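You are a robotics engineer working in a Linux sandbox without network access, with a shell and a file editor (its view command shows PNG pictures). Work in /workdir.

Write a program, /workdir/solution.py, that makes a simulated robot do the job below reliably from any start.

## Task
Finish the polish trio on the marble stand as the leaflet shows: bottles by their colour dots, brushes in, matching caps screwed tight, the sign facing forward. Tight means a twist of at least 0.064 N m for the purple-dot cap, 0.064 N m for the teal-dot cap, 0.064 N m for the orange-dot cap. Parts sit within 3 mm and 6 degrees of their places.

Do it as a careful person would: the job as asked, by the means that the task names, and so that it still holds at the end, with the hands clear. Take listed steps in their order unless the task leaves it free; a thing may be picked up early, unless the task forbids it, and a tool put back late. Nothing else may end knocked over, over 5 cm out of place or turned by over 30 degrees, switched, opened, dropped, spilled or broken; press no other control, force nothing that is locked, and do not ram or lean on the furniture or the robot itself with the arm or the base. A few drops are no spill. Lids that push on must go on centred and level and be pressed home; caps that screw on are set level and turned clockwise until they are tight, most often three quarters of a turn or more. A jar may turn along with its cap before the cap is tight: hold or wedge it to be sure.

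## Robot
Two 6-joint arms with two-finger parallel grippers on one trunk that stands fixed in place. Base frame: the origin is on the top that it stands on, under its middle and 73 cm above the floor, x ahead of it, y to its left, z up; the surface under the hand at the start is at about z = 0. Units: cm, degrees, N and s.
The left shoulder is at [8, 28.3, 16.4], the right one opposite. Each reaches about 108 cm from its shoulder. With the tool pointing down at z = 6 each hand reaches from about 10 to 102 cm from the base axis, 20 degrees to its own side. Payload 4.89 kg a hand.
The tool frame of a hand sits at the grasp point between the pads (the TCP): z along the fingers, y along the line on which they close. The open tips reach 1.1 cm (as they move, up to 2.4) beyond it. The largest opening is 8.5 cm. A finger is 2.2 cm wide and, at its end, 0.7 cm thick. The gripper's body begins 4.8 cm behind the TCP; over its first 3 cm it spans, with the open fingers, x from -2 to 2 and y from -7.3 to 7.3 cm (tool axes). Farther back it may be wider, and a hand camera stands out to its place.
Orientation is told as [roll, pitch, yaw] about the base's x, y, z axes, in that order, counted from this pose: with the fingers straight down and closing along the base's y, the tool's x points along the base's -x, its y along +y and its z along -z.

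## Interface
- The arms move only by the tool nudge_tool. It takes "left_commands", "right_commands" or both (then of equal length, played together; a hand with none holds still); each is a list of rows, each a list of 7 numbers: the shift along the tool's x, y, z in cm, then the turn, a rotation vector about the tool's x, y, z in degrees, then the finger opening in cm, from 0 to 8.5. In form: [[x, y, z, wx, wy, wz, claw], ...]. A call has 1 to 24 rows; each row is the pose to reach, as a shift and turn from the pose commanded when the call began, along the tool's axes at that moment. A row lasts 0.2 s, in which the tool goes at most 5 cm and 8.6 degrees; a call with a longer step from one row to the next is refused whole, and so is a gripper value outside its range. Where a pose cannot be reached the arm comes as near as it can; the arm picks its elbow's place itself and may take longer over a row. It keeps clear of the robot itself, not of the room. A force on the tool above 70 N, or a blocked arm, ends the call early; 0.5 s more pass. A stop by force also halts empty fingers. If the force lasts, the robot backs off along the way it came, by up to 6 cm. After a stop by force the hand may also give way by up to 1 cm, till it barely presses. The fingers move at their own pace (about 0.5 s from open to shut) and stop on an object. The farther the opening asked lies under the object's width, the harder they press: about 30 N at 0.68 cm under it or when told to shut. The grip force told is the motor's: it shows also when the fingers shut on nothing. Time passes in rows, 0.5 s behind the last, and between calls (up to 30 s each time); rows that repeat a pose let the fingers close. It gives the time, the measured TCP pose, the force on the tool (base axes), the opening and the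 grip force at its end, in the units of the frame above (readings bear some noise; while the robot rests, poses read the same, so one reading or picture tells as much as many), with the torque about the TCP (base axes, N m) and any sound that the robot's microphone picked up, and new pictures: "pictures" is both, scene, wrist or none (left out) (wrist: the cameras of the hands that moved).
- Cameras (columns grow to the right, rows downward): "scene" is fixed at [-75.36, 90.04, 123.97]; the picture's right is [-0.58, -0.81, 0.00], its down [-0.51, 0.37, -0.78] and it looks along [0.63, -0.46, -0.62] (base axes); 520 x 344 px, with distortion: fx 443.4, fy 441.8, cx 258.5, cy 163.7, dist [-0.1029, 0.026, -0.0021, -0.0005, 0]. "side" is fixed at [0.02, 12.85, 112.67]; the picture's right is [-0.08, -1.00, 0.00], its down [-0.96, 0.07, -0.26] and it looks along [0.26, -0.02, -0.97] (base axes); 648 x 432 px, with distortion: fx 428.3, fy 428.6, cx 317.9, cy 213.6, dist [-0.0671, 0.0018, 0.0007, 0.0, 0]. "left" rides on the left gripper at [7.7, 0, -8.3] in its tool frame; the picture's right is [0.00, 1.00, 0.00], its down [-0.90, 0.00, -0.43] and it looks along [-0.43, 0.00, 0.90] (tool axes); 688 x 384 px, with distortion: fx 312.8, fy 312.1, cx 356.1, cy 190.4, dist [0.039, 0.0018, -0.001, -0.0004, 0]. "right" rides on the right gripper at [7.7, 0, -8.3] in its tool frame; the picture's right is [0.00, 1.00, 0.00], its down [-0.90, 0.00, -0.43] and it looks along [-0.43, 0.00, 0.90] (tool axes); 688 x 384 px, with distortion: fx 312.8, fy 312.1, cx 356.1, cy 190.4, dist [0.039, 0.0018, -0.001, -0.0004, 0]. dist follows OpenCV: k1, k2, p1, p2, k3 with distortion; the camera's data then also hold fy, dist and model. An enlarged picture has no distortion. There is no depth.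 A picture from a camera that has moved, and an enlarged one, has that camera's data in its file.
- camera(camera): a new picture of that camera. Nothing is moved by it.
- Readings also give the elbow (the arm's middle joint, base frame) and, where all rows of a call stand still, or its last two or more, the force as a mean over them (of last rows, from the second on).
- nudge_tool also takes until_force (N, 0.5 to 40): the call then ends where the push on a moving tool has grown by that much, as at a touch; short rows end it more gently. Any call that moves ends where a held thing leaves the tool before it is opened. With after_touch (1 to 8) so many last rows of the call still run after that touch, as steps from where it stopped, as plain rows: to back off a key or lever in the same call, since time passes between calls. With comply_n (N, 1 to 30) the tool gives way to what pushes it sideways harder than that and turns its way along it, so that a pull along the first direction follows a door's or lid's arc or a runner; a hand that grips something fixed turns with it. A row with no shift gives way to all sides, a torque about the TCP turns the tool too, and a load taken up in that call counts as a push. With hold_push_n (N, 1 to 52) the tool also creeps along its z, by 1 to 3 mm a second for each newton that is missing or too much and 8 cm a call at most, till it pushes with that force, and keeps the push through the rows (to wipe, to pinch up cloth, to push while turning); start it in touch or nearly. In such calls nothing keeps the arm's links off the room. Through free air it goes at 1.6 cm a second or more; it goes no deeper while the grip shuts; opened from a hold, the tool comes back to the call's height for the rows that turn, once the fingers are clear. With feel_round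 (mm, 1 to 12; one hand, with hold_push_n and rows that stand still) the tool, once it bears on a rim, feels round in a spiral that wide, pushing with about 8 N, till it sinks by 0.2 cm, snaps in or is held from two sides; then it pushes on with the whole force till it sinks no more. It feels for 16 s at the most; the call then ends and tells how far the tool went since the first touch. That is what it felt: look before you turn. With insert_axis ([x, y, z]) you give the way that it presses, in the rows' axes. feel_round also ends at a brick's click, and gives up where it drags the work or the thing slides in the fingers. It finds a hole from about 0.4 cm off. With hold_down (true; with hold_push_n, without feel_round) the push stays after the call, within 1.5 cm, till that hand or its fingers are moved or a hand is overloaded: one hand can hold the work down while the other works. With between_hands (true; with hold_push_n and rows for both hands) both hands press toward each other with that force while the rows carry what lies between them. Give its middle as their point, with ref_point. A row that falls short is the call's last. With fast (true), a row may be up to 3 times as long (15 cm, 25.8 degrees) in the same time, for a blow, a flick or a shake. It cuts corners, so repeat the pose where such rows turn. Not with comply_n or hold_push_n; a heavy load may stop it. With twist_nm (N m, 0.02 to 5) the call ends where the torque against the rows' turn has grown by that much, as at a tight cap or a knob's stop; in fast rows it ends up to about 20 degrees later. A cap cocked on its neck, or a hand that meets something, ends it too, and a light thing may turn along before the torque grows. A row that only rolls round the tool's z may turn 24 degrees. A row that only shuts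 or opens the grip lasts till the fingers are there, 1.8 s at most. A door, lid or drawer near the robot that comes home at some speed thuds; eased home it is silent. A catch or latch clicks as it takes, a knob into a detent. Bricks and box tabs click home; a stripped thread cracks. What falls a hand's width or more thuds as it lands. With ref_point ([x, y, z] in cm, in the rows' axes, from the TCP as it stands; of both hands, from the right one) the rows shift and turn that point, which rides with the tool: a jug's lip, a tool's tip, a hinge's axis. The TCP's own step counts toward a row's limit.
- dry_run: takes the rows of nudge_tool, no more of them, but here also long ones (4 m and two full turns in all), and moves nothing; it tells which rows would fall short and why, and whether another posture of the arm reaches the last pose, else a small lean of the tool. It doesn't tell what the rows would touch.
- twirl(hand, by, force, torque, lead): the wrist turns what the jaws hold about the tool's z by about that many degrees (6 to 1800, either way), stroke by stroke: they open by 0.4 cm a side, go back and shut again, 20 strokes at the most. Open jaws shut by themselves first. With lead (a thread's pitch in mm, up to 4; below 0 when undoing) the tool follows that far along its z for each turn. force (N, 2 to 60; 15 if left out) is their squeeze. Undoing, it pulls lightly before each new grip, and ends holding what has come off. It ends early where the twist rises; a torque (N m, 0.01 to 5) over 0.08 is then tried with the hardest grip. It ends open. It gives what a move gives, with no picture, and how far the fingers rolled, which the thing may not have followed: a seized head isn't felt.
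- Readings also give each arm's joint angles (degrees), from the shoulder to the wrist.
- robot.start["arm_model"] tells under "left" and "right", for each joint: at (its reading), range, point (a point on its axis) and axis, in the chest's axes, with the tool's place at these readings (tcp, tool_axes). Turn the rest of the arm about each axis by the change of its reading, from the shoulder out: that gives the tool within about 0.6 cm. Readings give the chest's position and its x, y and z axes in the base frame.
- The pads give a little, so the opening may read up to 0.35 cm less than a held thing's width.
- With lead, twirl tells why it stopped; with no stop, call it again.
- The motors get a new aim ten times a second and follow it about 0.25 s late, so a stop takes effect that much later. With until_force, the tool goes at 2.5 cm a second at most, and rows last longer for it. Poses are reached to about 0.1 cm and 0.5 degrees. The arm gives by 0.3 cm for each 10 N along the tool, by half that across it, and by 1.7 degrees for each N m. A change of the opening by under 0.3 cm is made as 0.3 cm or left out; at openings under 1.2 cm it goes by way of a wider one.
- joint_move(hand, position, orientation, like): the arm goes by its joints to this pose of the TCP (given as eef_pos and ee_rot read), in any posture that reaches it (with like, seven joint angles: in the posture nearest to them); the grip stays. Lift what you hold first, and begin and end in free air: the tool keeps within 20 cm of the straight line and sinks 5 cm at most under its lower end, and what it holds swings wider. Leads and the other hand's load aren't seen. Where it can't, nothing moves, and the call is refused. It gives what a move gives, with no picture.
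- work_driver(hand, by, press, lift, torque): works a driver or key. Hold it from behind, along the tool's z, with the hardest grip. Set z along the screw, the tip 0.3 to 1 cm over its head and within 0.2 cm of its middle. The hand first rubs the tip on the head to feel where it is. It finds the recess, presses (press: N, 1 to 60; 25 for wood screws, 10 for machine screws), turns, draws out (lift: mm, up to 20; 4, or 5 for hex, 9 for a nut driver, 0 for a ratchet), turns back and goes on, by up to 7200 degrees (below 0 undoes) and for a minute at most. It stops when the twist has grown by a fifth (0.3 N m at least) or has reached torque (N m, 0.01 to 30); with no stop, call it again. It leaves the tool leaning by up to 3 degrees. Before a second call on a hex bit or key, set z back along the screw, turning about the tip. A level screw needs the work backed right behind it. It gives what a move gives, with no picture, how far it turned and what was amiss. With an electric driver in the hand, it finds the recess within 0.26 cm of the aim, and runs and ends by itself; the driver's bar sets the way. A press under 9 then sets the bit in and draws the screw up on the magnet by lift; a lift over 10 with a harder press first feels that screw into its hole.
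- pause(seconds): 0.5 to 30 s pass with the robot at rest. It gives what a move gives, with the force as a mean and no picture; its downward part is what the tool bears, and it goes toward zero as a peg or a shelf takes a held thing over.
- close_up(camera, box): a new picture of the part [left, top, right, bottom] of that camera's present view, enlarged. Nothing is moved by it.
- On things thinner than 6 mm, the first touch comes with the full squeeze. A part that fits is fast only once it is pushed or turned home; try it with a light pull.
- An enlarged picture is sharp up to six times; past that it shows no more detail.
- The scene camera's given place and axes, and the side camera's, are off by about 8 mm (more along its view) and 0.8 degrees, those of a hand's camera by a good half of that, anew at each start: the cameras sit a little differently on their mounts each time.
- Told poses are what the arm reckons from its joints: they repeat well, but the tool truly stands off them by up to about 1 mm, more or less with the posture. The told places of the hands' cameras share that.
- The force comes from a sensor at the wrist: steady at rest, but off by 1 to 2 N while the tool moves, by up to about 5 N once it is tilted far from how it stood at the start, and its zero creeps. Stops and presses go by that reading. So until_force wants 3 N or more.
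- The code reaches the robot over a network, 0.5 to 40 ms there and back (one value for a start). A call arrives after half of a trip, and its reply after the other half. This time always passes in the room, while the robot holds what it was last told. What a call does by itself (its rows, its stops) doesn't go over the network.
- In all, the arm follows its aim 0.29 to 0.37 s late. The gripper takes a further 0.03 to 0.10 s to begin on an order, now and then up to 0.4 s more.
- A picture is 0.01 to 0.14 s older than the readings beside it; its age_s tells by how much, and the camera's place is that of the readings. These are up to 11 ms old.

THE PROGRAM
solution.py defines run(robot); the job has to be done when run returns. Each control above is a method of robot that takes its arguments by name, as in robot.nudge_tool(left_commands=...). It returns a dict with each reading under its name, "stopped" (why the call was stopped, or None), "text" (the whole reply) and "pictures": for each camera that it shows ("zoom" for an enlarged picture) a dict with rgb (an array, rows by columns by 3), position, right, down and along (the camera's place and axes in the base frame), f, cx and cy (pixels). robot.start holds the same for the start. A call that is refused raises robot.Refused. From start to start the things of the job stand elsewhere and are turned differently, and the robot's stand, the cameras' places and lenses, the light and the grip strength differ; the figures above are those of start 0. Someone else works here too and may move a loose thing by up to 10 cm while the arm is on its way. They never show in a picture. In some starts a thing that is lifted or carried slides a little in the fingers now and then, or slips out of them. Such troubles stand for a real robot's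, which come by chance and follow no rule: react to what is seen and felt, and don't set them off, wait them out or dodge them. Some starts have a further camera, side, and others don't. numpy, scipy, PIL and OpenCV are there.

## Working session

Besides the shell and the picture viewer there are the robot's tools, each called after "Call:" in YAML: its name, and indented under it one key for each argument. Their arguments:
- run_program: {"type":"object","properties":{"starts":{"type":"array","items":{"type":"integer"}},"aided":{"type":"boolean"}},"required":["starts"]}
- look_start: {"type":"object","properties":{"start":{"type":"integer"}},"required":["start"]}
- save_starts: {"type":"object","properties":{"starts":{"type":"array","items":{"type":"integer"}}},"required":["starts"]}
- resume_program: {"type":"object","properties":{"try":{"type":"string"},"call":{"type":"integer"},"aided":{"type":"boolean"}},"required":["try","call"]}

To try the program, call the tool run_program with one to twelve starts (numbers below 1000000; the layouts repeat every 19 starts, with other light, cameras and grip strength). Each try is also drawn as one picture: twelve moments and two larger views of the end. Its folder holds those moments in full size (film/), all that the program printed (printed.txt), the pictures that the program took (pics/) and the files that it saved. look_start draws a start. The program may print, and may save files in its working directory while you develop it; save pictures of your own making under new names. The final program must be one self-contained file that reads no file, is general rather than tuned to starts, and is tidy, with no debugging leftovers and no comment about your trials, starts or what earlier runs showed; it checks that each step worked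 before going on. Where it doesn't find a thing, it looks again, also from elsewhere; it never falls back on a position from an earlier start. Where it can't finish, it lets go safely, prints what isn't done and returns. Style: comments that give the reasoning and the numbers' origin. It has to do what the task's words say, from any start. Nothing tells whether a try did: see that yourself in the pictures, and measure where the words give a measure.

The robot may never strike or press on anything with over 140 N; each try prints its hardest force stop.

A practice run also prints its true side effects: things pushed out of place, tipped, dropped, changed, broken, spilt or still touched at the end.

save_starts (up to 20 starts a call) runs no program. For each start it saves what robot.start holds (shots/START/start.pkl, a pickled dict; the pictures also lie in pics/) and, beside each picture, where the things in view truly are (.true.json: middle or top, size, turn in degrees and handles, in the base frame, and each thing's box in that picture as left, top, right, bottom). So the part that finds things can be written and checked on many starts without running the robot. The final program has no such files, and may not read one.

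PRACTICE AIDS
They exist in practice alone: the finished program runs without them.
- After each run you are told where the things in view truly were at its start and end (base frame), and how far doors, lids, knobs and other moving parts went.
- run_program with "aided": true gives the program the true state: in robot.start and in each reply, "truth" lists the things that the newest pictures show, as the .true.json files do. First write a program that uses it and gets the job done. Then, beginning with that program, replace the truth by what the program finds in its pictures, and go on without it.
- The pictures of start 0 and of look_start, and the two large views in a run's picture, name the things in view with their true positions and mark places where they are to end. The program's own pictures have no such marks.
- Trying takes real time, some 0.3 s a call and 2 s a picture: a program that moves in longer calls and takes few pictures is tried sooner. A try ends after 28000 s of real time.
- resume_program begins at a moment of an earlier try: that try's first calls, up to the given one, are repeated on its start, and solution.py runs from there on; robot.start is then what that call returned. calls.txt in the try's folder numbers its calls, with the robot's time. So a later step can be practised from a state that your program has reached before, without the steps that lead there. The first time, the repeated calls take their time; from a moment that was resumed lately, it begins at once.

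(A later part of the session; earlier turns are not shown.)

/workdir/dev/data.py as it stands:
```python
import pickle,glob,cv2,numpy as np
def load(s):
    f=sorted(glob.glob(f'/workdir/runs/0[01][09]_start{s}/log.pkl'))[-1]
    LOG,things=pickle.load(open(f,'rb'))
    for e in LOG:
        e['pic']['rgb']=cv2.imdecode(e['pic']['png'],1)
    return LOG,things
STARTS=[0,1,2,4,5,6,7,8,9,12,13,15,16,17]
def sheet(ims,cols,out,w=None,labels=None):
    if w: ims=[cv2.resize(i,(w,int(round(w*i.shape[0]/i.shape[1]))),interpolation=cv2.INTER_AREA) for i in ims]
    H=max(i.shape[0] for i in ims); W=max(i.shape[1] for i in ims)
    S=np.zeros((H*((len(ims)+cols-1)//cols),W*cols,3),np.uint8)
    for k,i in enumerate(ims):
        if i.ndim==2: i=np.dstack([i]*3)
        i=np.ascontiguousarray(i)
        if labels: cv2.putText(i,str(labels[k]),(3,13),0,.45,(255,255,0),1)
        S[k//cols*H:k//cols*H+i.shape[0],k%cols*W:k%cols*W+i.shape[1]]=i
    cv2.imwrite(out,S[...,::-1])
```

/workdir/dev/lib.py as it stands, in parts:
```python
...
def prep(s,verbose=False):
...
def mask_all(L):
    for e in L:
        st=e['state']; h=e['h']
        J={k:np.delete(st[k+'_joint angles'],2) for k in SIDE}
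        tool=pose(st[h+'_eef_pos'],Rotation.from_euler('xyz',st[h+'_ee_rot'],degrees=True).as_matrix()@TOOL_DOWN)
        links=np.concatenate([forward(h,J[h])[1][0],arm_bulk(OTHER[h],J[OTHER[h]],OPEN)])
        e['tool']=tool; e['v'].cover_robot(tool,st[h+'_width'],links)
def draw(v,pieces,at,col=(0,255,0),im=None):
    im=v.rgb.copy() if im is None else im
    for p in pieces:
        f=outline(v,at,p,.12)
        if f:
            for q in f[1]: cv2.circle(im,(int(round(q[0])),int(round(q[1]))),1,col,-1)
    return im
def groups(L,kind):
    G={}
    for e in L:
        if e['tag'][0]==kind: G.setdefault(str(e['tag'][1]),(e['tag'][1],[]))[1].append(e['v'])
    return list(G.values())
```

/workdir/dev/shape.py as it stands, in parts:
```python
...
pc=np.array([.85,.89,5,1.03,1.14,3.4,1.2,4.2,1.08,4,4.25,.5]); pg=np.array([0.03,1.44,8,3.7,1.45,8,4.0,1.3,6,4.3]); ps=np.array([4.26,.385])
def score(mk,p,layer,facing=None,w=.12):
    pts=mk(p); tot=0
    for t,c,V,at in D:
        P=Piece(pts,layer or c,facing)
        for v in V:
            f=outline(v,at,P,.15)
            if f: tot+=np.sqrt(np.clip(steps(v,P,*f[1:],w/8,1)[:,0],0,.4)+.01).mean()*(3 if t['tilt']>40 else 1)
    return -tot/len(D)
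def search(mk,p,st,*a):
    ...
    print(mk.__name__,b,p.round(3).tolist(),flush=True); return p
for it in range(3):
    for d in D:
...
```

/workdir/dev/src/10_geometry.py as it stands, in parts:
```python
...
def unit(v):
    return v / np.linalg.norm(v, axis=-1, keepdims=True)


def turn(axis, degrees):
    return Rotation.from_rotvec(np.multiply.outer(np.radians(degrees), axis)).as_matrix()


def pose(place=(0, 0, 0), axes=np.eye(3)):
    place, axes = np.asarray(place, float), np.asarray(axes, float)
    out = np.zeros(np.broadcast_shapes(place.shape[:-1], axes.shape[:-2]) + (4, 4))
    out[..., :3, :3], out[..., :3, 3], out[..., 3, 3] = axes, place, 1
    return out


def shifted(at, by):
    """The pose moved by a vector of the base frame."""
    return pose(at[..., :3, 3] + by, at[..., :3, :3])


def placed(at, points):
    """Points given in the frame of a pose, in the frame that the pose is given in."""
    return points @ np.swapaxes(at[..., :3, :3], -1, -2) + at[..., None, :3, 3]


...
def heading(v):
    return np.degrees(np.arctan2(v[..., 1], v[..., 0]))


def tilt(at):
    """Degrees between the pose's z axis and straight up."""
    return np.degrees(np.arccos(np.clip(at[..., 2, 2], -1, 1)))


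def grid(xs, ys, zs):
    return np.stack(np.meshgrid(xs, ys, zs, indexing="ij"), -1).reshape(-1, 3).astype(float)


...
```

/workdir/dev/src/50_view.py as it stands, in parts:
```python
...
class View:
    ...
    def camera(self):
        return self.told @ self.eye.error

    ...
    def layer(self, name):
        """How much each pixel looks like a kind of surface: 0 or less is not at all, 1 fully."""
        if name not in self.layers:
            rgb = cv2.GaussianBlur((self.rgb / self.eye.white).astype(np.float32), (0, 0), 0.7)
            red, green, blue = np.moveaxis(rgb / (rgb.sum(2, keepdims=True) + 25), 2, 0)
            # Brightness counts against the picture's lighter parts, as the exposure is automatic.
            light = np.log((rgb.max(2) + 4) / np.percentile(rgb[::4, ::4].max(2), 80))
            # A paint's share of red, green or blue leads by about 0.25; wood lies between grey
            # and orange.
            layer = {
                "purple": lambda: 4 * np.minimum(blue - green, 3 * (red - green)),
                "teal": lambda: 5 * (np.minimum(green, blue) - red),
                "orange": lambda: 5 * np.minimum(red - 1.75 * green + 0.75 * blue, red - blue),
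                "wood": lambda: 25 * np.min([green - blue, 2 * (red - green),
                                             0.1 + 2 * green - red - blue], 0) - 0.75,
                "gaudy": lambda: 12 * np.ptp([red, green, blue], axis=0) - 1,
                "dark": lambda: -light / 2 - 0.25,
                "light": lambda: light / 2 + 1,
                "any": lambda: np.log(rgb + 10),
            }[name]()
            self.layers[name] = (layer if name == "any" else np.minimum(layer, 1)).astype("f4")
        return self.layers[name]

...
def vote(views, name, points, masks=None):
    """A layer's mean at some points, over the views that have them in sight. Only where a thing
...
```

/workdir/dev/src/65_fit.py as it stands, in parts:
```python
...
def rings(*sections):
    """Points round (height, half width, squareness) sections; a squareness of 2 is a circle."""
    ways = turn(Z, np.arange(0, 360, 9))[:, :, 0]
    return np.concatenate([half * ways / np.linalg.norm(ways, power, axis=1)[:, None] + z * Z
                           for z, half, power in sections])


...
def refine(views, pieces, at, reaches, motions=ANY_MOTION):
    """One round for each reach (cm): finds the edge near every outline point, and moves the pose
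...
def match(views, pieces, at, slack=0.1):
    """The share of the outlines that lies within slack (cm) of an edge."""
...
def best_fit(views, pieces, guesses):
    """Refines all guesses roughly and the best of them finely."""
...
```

View /workdir/dev/a.png

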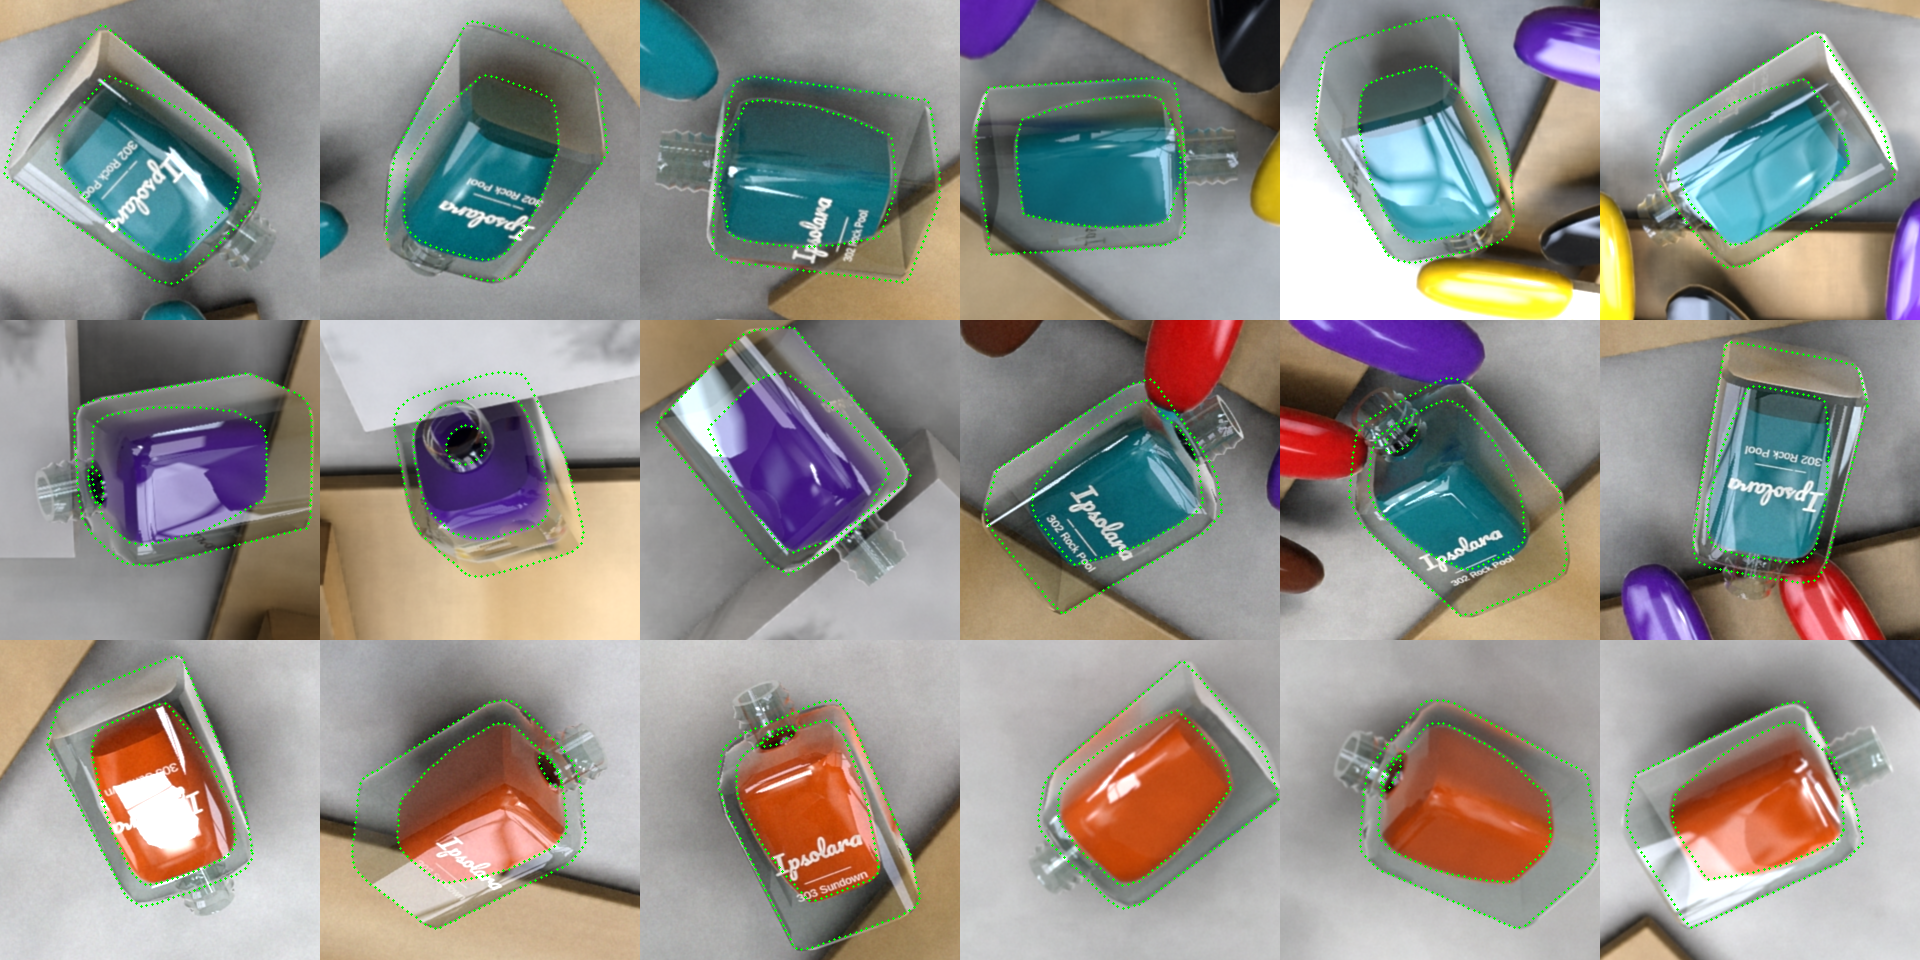

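```bash
cd /workdir && cat > dev/t.py <<'E'
exec(open('dev/lib.py').read())
CORE=rings((0.78,.85,5.7),(1.6,1.03,5.7),(2.4,1.15,5.7),(3.52,1.2,4.1),(3.8,1.12,3.9),(4.1,.45,2))
GLASS=rings((0.08,1.46,8),(3.75,1.42,10),(4.1,1.37,5),(4.2,.65,2)); SPOT=rings((4.21,.39,2))
CAP=[Piece(rings((0,1.0,2),(3.6,1.0,2),(3.7,.9,2)),'dark'),Piece(rings((3.7,.84,2)),'light',Z)]
ims=[]; R=[]; rng=np.random.default_rng(0)
for s in STARTS:
    L,T,eyes,stands=prep(s); mask_all([e for e in L if e['tag'][0] in('bottle','cap')]); o=[]
    for t,V in groups(L,'bottle'):
        c0=np.array(t['centre']); c=max(COLOURS,key=lambda c:vote(V,c,c0+grid([-.5,.5],[-.5,.5],[0])).mean())
        P=[Piece(CORE,c),Piece(GLASS,'any'),Piece(SPOT,'dark',Z)]; t0=time.time()
        axes=[turn(Z,a) for a in (0,30,60)]+[turn(Z,a)@turn(Y,90) for a in range(0,360,30)]+[turn(Z,a)@turn(Y,45) for a in range(0,360,45)]
        at=best_fit(V,P,[pose(c0+[.3,-.3,.3],a)@pose([0,0,-2.65]) for a in axes])
        m=match(V,P,at); cen=placed(at,np.array([[0,0,2.65]]))[0]
        o.append(f"{c[0]} {t['tilt']:2} {tilt(at):4.1f} {np.linalg.norm(cen-c0):.2f} {(heading(at[:3,0])-t['yaw']+45)%90-45:4.1f} m{m:.2f} |")
    for t,V in groups(L,'cap'):
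        c0=np.array(t['centre'])
        axes=[turn(Y,0),turn(Y,180)]+[turn(Z,a)@turn(Y,90) for a in range(0,360,30)]
        at=best_fit(V,CAP,[pose(c0+[.3,-.3,.3],a)@pose([0,0,-1.85]) for a in axes])
        m=match(V,CAP,at); cen=placed(at,np.array([[0,0,1.85]]))[0]
        o.append(f"{t['name'][0]} {t['tilt']:3} {tilt(at):5.1f} {np.linalg.norm(cen-c0):.2f} m{m:.2f} |")
        if s in (0,1,7,9): ims+=[draw(v,CAP,at,im=(255*(v.rgb/255)**.6).astype(np.uint8))[50:330,204:484] for v in V]
    print('%2d'%s,*o)
sheet(ims,8,'dev/a.png',w=240)
E
python3 dev/t.py
```

```text
 0 p 18 17.9 0.07 -2.1 m0.97 | t  0  0.0 0.09 -0.8 m0.95 | o  0  0.1 0.10 -0.5 m0.95 | t   0   1.8 0.16 m0.76 | o  90  88.8 0.11 m0.92 | p  90  88.2 0.10 m0.75 |
 1 p  0  0.1 0.12  0.6 m0.95 | t  0  0.1 0.14 -0.2 m0.93 | p  0 105.9 1.15 44.4 m0.17 | o  90  88.5 0.23 m0.91 | p  80  98.7 0.15 m0.84 | t  90  89.0 0.04 m0.95 |
 2 p  0  0.1 0.08 -0.4 m0.96 | t  0  0.1 0.08 -0.1 m0.94 | o  0  0.3 0.09 -1.4 m0.96 | o  90  88.6 0.13 m0.95 | p  90  88.4 0.05 m0.80 | t   0   0.3 0.12 m0.77 |
 4 p  0  0.5 0.15  0.8 m0.94 | t  0  0.3 0.19  0.2 m0.96 | o  0  0.6 0.16 -0.2 m0.94 | t  90  90.1 0.21 m0.81 | o  90  90.0 0.23 m0.92 | p  90  89.7 0.06 m0.84 |
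 5 p  0  0.5 0.10 -0.4 m0.96 | o  0  0.2 0.10  0.0 m0.96 | t  0  0.3 0.06 -0.3 m0.94 | o  90  89.1 0.11 m0.84 | p   0   1.0 0.13 m0.79 | t  90  90.1 0.12 m0.98 |
 6 p  0  0.2 0.08 -0.0 m0.95 | t  0  0.1 0.09  0.1 m0.96 | o  0  0.1 0.09 -0.2 m0.96 | p  90  89.9 0.11 m0.88 | t   0   1.7 0.17 m0.75 | o 100 102.2 0.12 m0.90 |
 7 p  0  0.1 0.05 -0.1 m0.96 | t  0  0.2 0.07 -0.4 m0.94 | o  0  0.6 0.07 -0.4 m0.96 | t  90  89.8 0.08 m0.91 | p  90  90.1 0.07 m0.75 | o  90  89.4 0.08 m0.90 |
 8 p  0  0.1 0.17  0.6 m0.94 | t 90 90.1 0.20 -37.6 m0.91 | o 12 12.4 0.24  1.2 m0.97 | o  90  88.6 0.26 m0.85 | t  90  90.0 0.10 m0.96 | p  90  88.3 0.04 m0.94 |
 9 p  0  0.1 0.09 -0.4 m0.92 | t 90 90.4 0.08 42.1 m0.89 | o  0  0.1 0.02 -0.3 m0.96 | t  90  88.7 0.06 m0.93 | o  90  88.8 0.05 m0.95 | p 105 106.0 0.09 m0.92 |
12 p 64 64.1 0.09  2.6 m0.90 | t  0  0.1 0.16  0.3 m0.95 | o  0  0.1 0.18 -0.3 m0.96 | o  90  85.2 0.17 m0.84 | p   0   1.3 0.04 m0.77 | t  90  89.8 0.08 m0.94 |
13 p  0  0.0 0.06  0.9 m0.95 | t 90 89.8 0.12 -16.7 m0.94 | o 90 89.8 0.05 -12.1 m0.97 | t  90  89.4 0.08 m0.91 | p  90  79.3 0.26 m0.79 | o  90  89.0 0.14 m0.94 |
15 p  0  0.3 0.03 -0.4 m0.97 | t  0  0.3 0.05 -0.9 m0.95 | o  0  0.1 0.06  0.3 m0.97 | o  90  89.2 0.09 m0.95 | p  90  92.5 0.14 m0.88 | t  90  88.7 0.12 m0.93 |
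16 p 17 16.9 0.05 -0.2 m0.96 | t  0  0.4 0.04  0.2 m0.95 | o  0  0.2 0.16  0.3 m0.97 | t  90  88.6 0.03 m0.95 | o  90  88.0 0.09 m0.93 | p   0   1.6 0.17 m0.78 |
17 p  0  0.1 0.08 -0.2 m0.93 | t  0  0.4 0.13 -0.5 m0.94 | o 90 90.4 0.09 44.2 m0.94 | t  90  87.4 0.14 m0.83 | o  90  92.2 0.04 m0.95 | p  90  88.4 0.12 m0.81 |
```

View /workdir/dev/a.png

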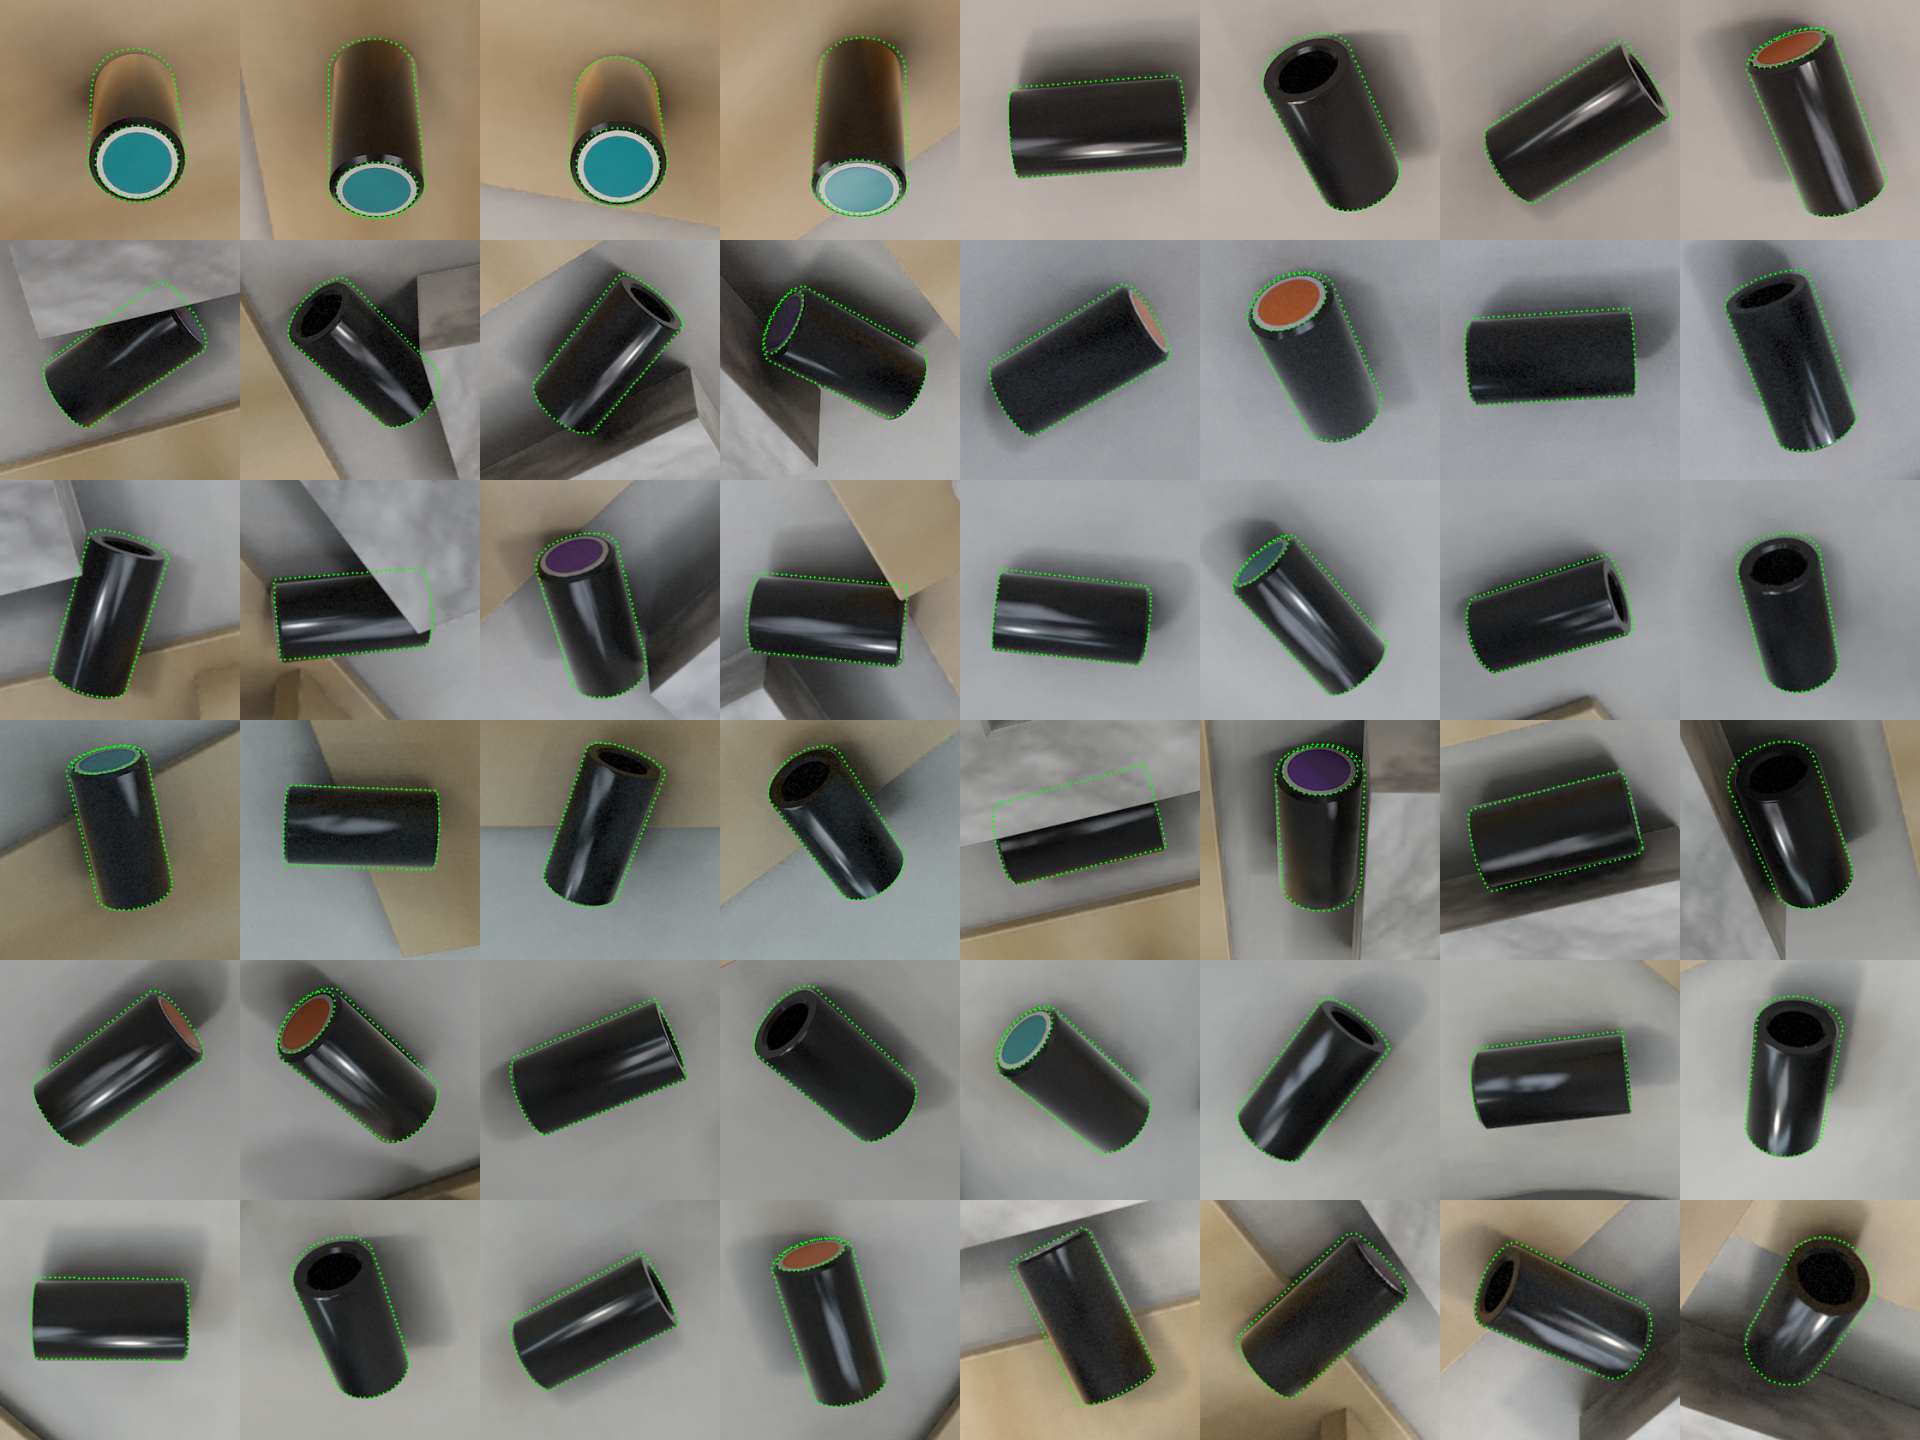

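```bash
cd /workdir && python3 - <<'E'
p='dev/src/50_view.py'; s=open(p).read()
s=s.replace('''            self.layers[name] = (layer if name == "any" else np.minimum(layer, 1)).astype("f4")
''','''            self.layers[name] = (np.minimum(layer, 1) if name in COLOURS else layer).astype("f4")
''')
open(p,'w').write(s)
s=open('dev/shape.py').read()
mid=s[s.index('def score('):s.index('for it in range(3)')]
open('dev/shape2.py','w').write('''exec(open('dev/lib.py').read())
def body(p): return rings((p[0],p[1],2),(p[2],p[3],2),(p[4],p[5],2))
def ring(p): return rings((p[0],p[1],2))
pb=np.array([0,.95,3.55,.98,3.7,.88]); pr=np.array([3.7,.84]); po=np.array([0,.68])
def pieces(): return [Piece(body(pb),'dark'),Piece(ring(pr),'light',Z),Piece(ring(po),'dark',-Z)]
D=[]
for s in STARTS:
    L,T,eyes,stands=prep(s); mask_all([e for e in L if e['tag'][0]=='cap'])
    for t,V in groups(L,'cap'):
        c0=np.array(t['centre']); c=t['name'].split('-')[0]
        axes=[turn(Y,0)]+[turn(Z,a)@turn(Y,90) for a in range(0,360,30)]
        at=best_fit(V,pieces(),[pose(c0,a)@pose([0,0,-1.85]) for a in axes])
        out=[]
        for a in (at,at@pose([0,0,3.7],turn(X,180))):
            top=placed(a,rings((3.7,.3,2),(3.7,.55,2))); F=[v for v in V if unit(v.camera[:3,3]-top[0])@a[:3,2]>.25]
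            out.append((len(F),np.array([np.mean(vote(F*2,k,top)) for k in COLOURS]),a))
        out.sort(key=lambda o:-o[1].max()); at=out[0][2]
        print(s,c,t['tilt'],'%.1f'%tilt(at),out[0][:2],out[1][:2])
        if out[0][1].max()<.3: continue
        for v in V: v.layer('dark'); v.layer('light'); v.rgb=None; v.layers={k:v.layers[k] for k in('dark','light')}
        D.append([t,c,V,at])
'''+mid+'''
for it in range(2):
    o=[]
    for d in D:
        t,c,V,at=d; at=refine(V,pieces(),at,(.25,.2,.15,.1)); off=placed(at,np.array([[0,0,1.85]]))[0]-t['centre']; ax=at[:3,2]; d[3]=shifted(at,-ax*(off@ax)); o.append([off@ax,np.linalg.norm(off),tilt(at)-t['tilt']])
    print(np.mean(o,0),np.std(o,0),np.abs(o).max(0))
    pb=search(body,pb,[.03,.02,.05,.02,.03,.03],'dark'); pr=search(ring,pr,[.03,.02],'light',Z); po=search(ring,po,[.03,.02],'dark',-Z)
''')
E
python3 dev/shape2.py
```

```text
0 teal 0 0.7 (4, array([0.  , 0.97, 0.  ], dtype=float32)) (0, array([0., 0., 0.]))
0 orange 90 90.1 (1, array([0., 0., 1.], dtype=float32)) (1, array([0., 0., 0.], dtype=float32))
0 purple 90 90.6 (1, array([0.41, 0.  , 0.  ], dtype=float32)) (2, array([0., 0., 0.], dtype=float32))
1 orange 90 89.9 (1, array([0., 0., 1.], dtype=float32)) (1, array([0., 0., 0.], dtype=float32))
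1 purple 80 80.2 (1, array([0.79, 0.  , 0.  ], dtype=float32)) (0, array([0., 0., 0.]))
1 teal 90 89.2 (1, array([0., 0., 0.], dtype=float32)) (0, array([0., 0., 0.]))
2 orange 90 89.5 (1, array([0., 0., 0.], dtype=float32)) (0, array([0., 0., 0.]))
2 purple 90 89.3 (2, array([0., 0., 0.], dtype=float32)) (0, array([0., 0., 0.]))
2 teal 0 0.6 (4, array([0., 1., 0.], dtype=float32)) (0, array([0., 0., 0.]))
4 teal 90 89.4 (2, array([0.  , 0.95, 0.  ], dtype=float32)) (0, array([0., 0., 0.]))
4 orange 90 89.2 (2, array([0., 0., 0.], dtype=float32)) (0, array([0., 0., 0.]))
4 purple 90 90.1 (1, array([1., 0., 0.], dtype=float32)) (1, array([0.  , 0.  , 0.01], dtype=float32))
5 orange 90 89.9 (1, array([0., 0., 1.], dtype=float32)) (0, array([0., 0., 0.]))
5 purple 0 1.0 (4, array([0.88, 0.  , 0.  ], dtype=float32)) (0, array([0., 0., 0.]))
5 teal 90 89.3 (2, array([0., 0., 0.], dtype=float32)) (0, array([0., 0., 0.]))
6 purple 90 89.8 (1, array([0., 0., 0.], dtype=float32)) (0, array([0., 0., 0.]))
6 teal 0 0.3 (4, array([0.  , 0.95, 0.  ], dtype=float32)) (0, array([0., 0., 0.]))
6 orange 100 79.0 (3, array([0., 0., 0.], dtype=float32)) (0, array([0., 0., 0.]))
7 teal 90 90.3 (1, array([0.  , 0.85, 0.  ], dtype=float32)) (2, array([0., 0., 0.], dtype=float32))
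7 purple 90 90.1 (1, array([0.92, 0.  , 0.  ], dtype=float32)) (1, array([0., 0., 0.], dtype=float32))
7 orange 90 90.3 (1, array([0., 0., 1.], dtype=float32)) (1, array([0., 0., 0.], dtype=float32))
8 orange 90 89.7 (2, array([0., 0., 1.], dtype=float32)) (1, array([0., 0., 0.], dtype=float32))
8 teal 90 89.1 (2, array([0., 0., 0.], dtype=float32)) (0, array([0., 0., 0.]))
8 purple 90 89.9 (2, array([0.58, 0.  , 0.04], dtype=float32)) (1, array([0., 0., 0.], dtype=float32))
9 teal 90 90.1 (1, array([0., 1., 0.], dtype=float32)) (2, array([0., 0., 0.], dtype=float32))
9 orange 90 90.2 (1, array([0., 0., 1.], dtype=float32)) (1, array([0., 0., 0.], dtype=float32))
9 purple 105 74.0 (2, array([0., 0., 0.], dtype=float32)) (0, array([0., 0., 0.]))
12 orange 90 89.7 (3, array([0.  , 0.  , 0.99], dtype=float32)) (0, array([0., 0., 0.]))
12 purple 0 2.1 (4, array([0.82, 0.  , 0.  ], dtype=float32)) (0, array([0., 0., 0.]))
12 teal 90 90.3 (1, array([0.  , 0.64, 0.  ], dtype=float32)) (2, array([0., 0., 0.], dtype=float32))
13 teal 90 90.1 (1, array([0., 1., 0.], dtype=float32)) (0, array([0., 0., 0.]))
13 purple 90 90.4 (1, array([1., 0., 0.], dtype=float32)) (0, array([0., 0., 0.]))
13 orange 90 89.5 (2, array([0., 0., 0.], dtype=float32)) (0, array([0., 0., 0.]))
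15 orange 90 90.6 (1, array([0.  , 0.  , 0.91], dtype=float32)) (2, array([0., 0., 0.], dtype=float32))
15 purple 90 89.8 (2, array([0.54, 0.  , 0.06], dtype=float32)) (0, array([0., 0., 0.]))
15 teal 90 90.1 (1, array([0.  , 0.87, 0.  ], dtype=float32)) (1, array([0., 0., 0.], dtype=float32))
16 teal 90 90.2 (1, array([0.  , 0.84, 0.  ], dtype=float32)) (1, array([0., 0., 0.], dtype=float32))
16 orange 90 89.6 (1, array([0.  , 0.  , 0.98], dtype=float32)) (1, array([0., 0., 0.], dtype=float32))
16 purple 0 0.2 (4, array([1., 0., 0.], dtype=float32)) (0, array([0., 0., 0.]))
17 teal 90 90.5 (1, array([0., 1., 0.], dtype=float32)) (0, array([0., 0., 0.]))
17 orange 90 90.1 (3, array([0., 0., 0.], dtype=float32)) (0, array([0., 0., 0.]))
17 purple 90 90.0 (1, array([0.99, 0.  , 0.  ], dtype=float32)) (1, array([0., 0., 0.], dtype=float32))
[-0.   0.1  0.2] [0.06 0.04 0.6 ] [0.14 0.2  1.94]
body -5.5093923 [-0.03, 0.87, 3.687, 0.925, 3.678, 0.85]
ring -1.7446837 [3.663, 0.835]
ring -1.1676039 [0.052, 0.62]
[0.   0.09 0.94] [0.06 0.04 0.45] [0.13 0.18 2.07]
body -5.550151 [0.0, 0.88, 3.662, 0.925, 3.625, 0.85]
ring -1.7382666 [3.64, 0.835]
ring -1.2353137 [0.03, 0.625]
```

```bash
cd /workdir && python3 - <<'E'
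exec(open('dev/lib.py').read())
ims=[]
for s in [0,7,12]:
    L,T=load(s)
    ims+=[e['pic']['rgb'] for e in L if e['tag'][0]=='rack']+[e['pic']['rgb'] for e in L if e['tag'][0]=='sign']
sheet(ims,3,'dev/a.png',w=620)
E
```

```text
(no output)
```

View /workdir/dev/a.png

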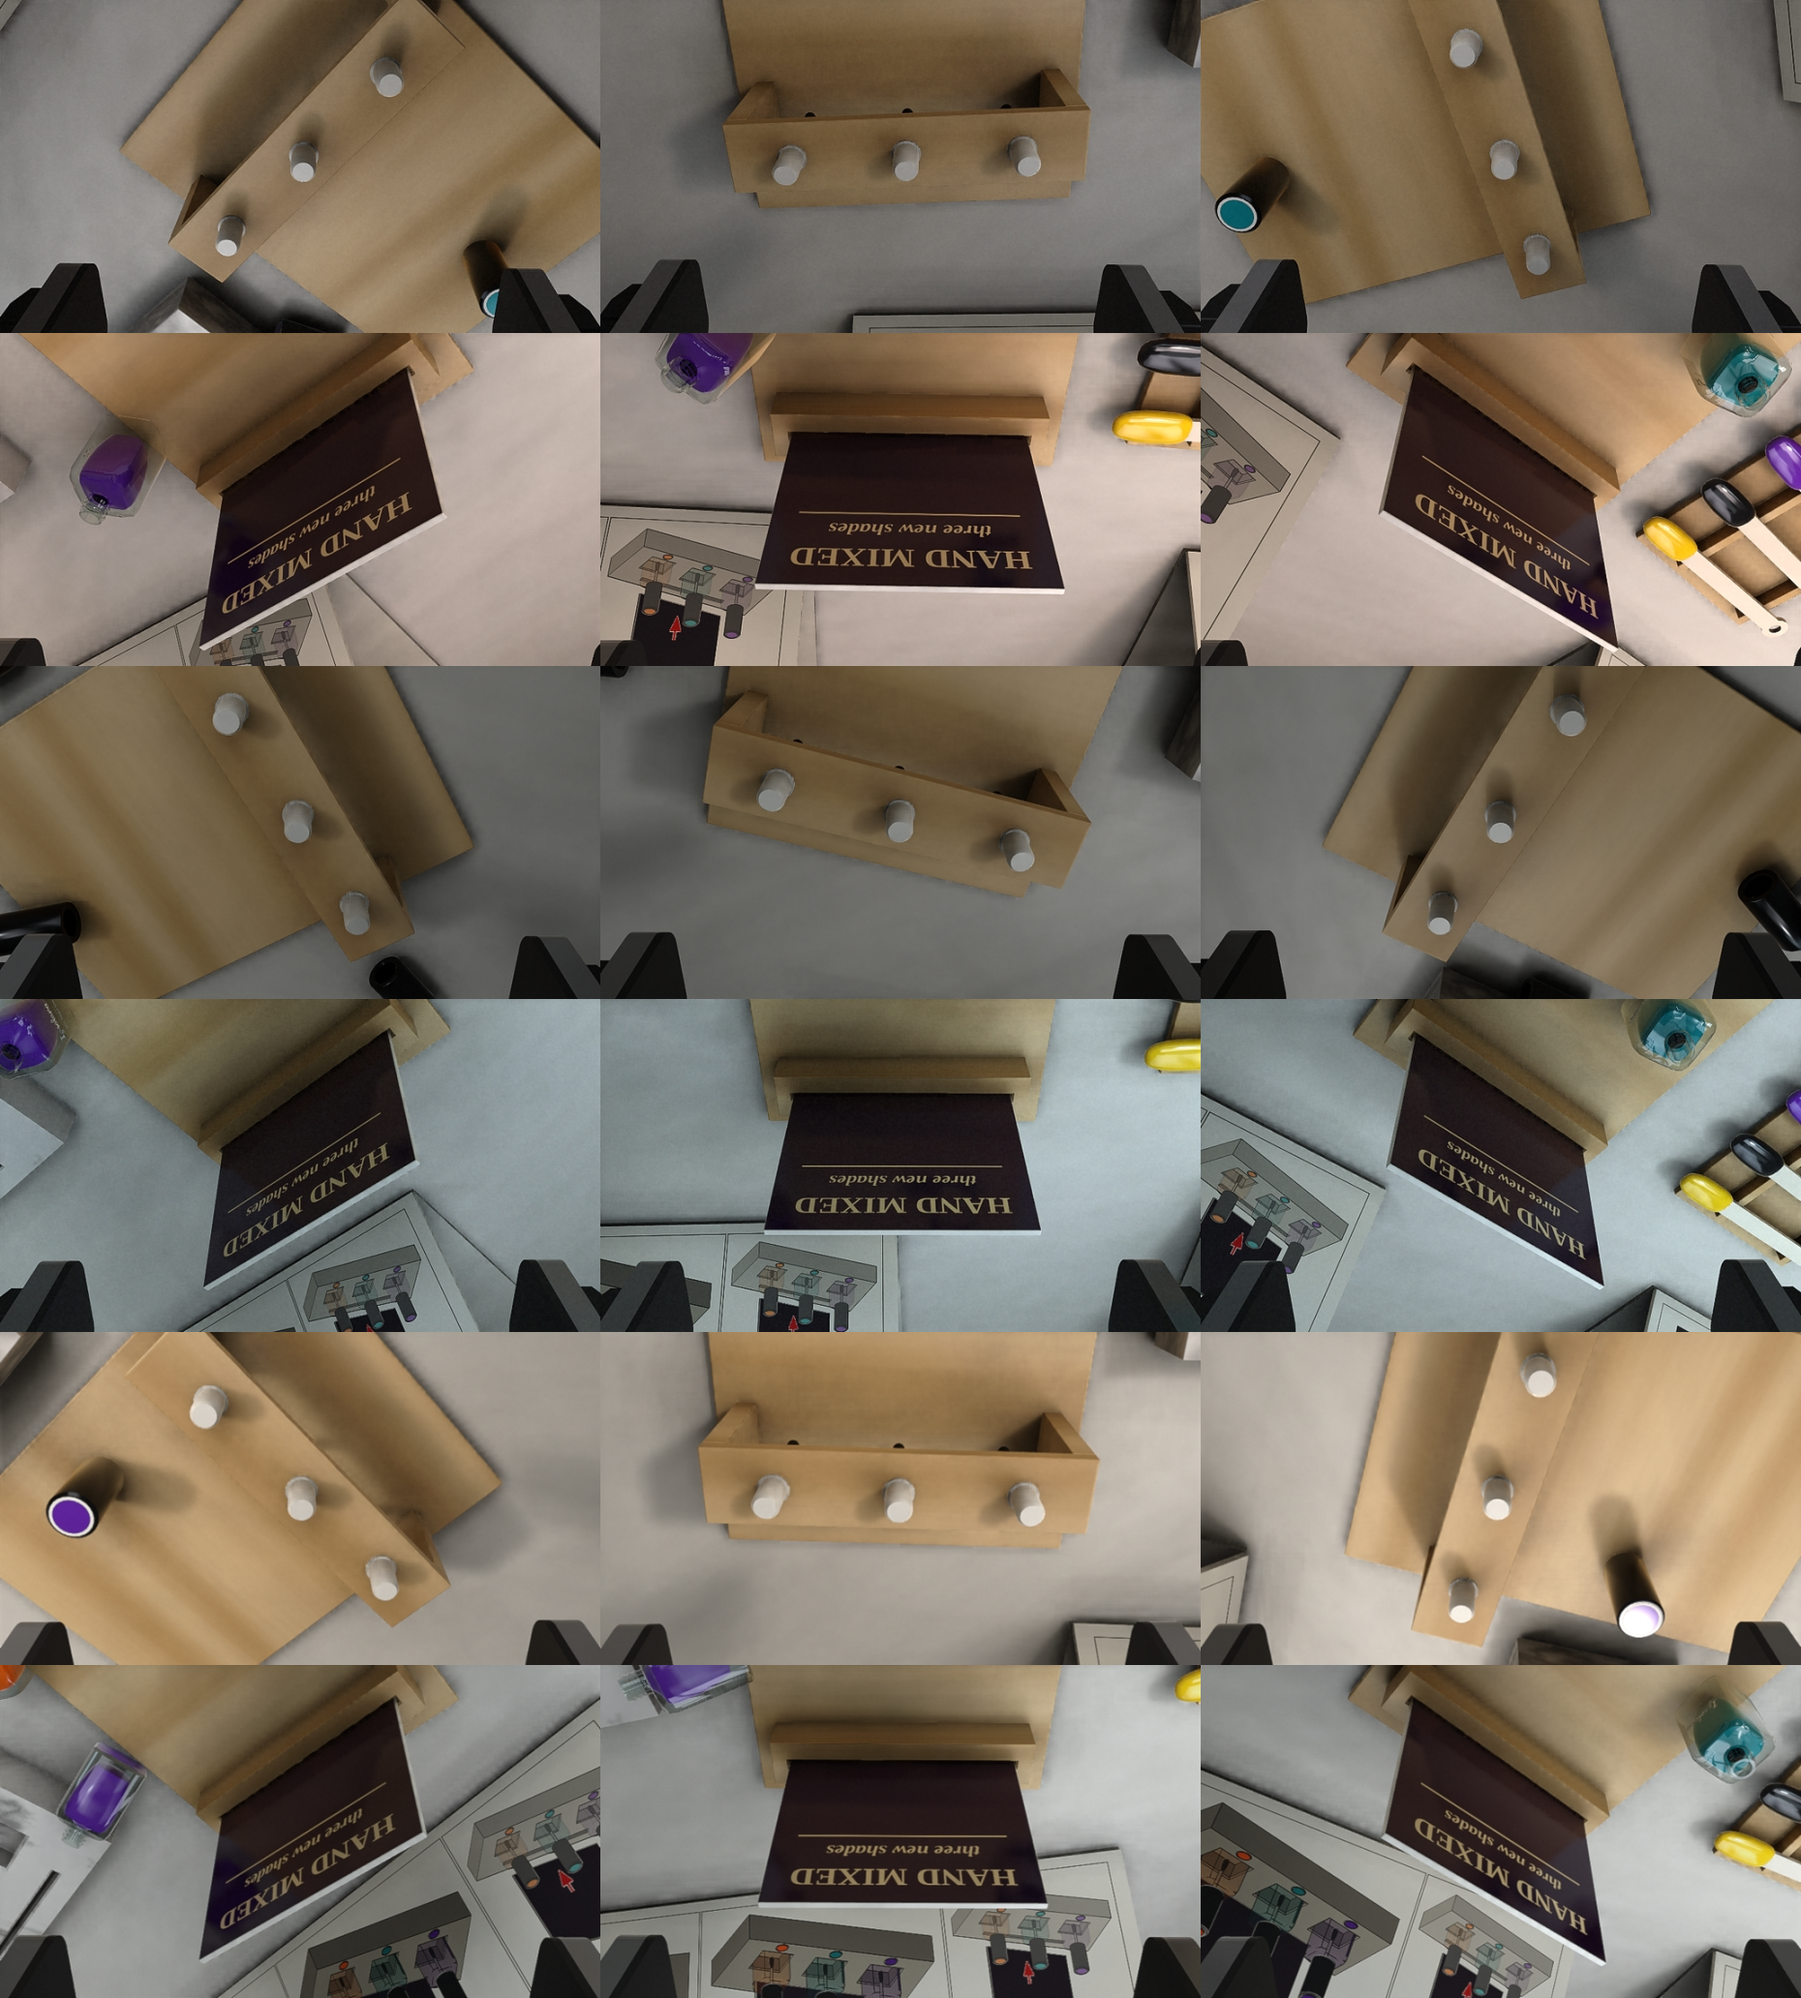

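```bash
cd /workdir && cat > dev/t.py <<'E'
exec(open('dev/lib.py').read())
BRUSH=[Piece(rings((4.4,.55,2),(4.5,.55,2),(5.88,.43,2)),'any'),Piece(rings((5.88,.42,2)),'light',Z)]
SIGN=[Piece(grid([-.15],[-5.5,5.5],[0,11.5]),'dark',-X)]
ims=[]
for s in STARTS:
    L,T,eyes,stands=prep(s); mask_all([e for e in L if e['tag'][0] in('rack','sign')]); o=[]
    for t,V in groups(L,'rack'):
        im=[v.rgb.copy() for v in V]
        for b in [x for x in T if x['name']=='polish brush']:
            c0=np.array(b['centre'][:2]+[1.4])
            at=refine(V,BRUSH,pose(c0+[.3,-.3,0]),(.6,.5,.4)+FINE,ANY_MOTION[:,:3]); a2=refine(V,BRUSH,at,FINE[2:])
            o.append(f"{at[:3,3]-c0} m{match(V,BRUSH,at):.2f} t{tilt(a2):.1f}|")
            for v,i in zip(V,im): draw(v,BRUSH,at,im=i)
        if s in (7,12): ims+=im
    for t,V in groups(L,'sign'):
        c0=np.array(t['centre'][:2]+[.6])
        at=refine(V,SIGN,pose(c0+[.3,-.3,0],turn(Z,t['yaw']+91.5)),(.6,.5,.4)+FINE)
        o.append(f"{at[:3,3]-c0} {Rotation.from_matrix(turn(Z,-t['yaw']-90)@at[:3,:3]).as_rotvec(degrees=True)} m{match(V,SIGN,at):.2f}")
    print('%2d'%s,*o)
L=pickle.load(open('runs/005_start0/log.pkl','rb'))
print([(i,e['tag']) for i,e in enumerate(L)], L[0]['zoom'].keys())
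for e in L:
    if 'brush' in e['tag']: ims.append(e['zoom']['rgb'])
sheet(ims,3,'dev/a.png',w=620)
E
python3 dev/t.py
```

```text
 0 [ 0.04 -0.02 -0.04] m0.85 t2.6| [-0.06 -0.01 -0.05] m0.85 t2.9| [-0.07 -0.01 -0.02] m0.82 t3.2| [ 0.81 -0.13  0.22] [-0.72 -4.92 -1.18] m0.80
 1 [0.03 0.05 0.05] m0.83 t1.7| [0.04 0.06 0.07] m0.79 t2.4| [0.02 0.04 0.04] m0.86 t0.9| [0.94 0.06 0.12] [-0.06 -5.29  0.01] m0.82
 2 [0.1  0.08 0.1 ] m0.83 t2.6| [0.05 0.01 0.1 ] m0.83 t1.4| [0.1  0.06 0.07] m0.82 t1.7| [ 0.93 -0.1   0.19] [-0.5  -5.36 -0.51] m0.85
 4 [-0.05  0.1  -0.01] m0.85 t1.2| [-0.05  0.11  0.02] m0.84 t1.8| [-0.06  0.13 -0.01] m0.82 t2.4| [ 0.85 -0.09  0.1 ] [-0.01 -5.14  0.06] m0.80
 5 [ 0.14  0.01 -0.03] m0.83 t1.5| [ 0.08  0.03 -0.02] m0.81 t1.8| [ 0.13  0.05 -0.03] m0.78 t1.5| [0.87 0.11 0.1 ] [ 0.22 -4.91 -0.02] m0.82
 6 [-0.06  0.01 -0.14] m0.86 t2.2| [-0.04  0.01 -0.11] m0.85 t2.5| [ 0.76  0.   -0.53] m0.39 t12.7| [ 0.73 -0.15  0.12] [-0.61 -4.69 -0.59] m0.83
 7 [-0.04 -0.   -0.08] m0.88 t1.4| [-0.03  0.01 -0.07] m0.85 t2.1| [-0.03  0.   -0.07] m0.81 t1.6| [0.73 0.04 0.21] [ 0.06 -4.9   0.09] m0.78
 8 [-0.03  0.    0.11] m0.84 t2.3| [-0.03  0.04  0.13] m0.84 t2.4| [-0.04 -0.02  0.11] m0.82 t1.8| [0.68 0.01 0.19] [ 0.11 -5.09  0.43] m0.85
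 9 [-0.04  0.05 -0.07] m0.84 t2.6| [-0.04  0.05 -0.06] m0.83 t1.7| [-0.04  0.06 -0.05] m0.79 t1.9| [ 0.83 -0.14  0.25] [ 0.02 -5.31 -0.3 ] m0.78
12 [ 0.02 -0.04 -0.01] m0.83 t2.4| [ 0.05 -0.03  0.  ] m0.81 t1.7| [-0.02 -0.03  0.  ] m0.80 t1.5| [ 0.87 -0.34  0.09] [-0.45 -5.12 -0.44] m0.76
13 [ 0.06 -0.08  0.06] m0.88 t2.0| [ 0.1  -0.08  0.08] m0.86 t2.0| [ 0.04 -0.08  0.1 ] m0.82 t2.3| [ 0.83 -0.02  0.18] [ 0.69 -4.99  0.74] m0.85
15 [ 0.01  0.14 -0.04] m0.86 t2.0| [-0.    0.14 -0.03] m0.83 t1.4| [ 0.08  0.16 -0.02] m0.79 t1.8| [ 0.81 -0.15  0.21] [-0.38 -5.09 -0.42] m0.78
16 [-0.07  0.02 -0.08] m0.84 t2.3| [-0.04 -0.01 -0.07] m0.82 t2.5| [-0.1  -0.04 -0.08] m0.81 t2.7| [ 0.79 -0.05  0.41] [-0.46 -5.01  0.03] m0.86
17 [ 0.24 -0.33 -0.96] m0.50 t1.1| [-0.    0.07 -0.08] m0.80 t1.6| [ 0.14  0.05 -0.1 ] m0.82 t1.7| [ 0.89 -0.1   0.3 ] [ 0.26 -5.37 -0.42] m0.79
[(0, 'bottle'), (1, 'bottle'), (2, 'bottle'), (3, 'bottle'), (4, 'bottle'), (5, 'bottle'), (6, 'bottle'), (7, 'bottle'), (8, 'bottle'), (9, 'bottle'), (10, 'pre'), (11, 'held'), (12, 'held'), (13, 'held'), (14, 'seated'), (15, 'seated'), (16, 'brush'), (17, 'heldbrush'), (18, 'heldbrush'), (19, 'heldbrush'), (20, 'heldbrush'), (21, 'brushin'), (22, 'cap'), (23, 'heldcap'), (24, 'heldcap'), (25, 'heldcap'), (26, 'cap'), (27, 'cap'), (28, 'cap'), (29, 'cap')] dict_keys(['position', 'right', 'down', 'along', 'f', 'cx', 'cy', 'age_s', 'rgb'])
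```

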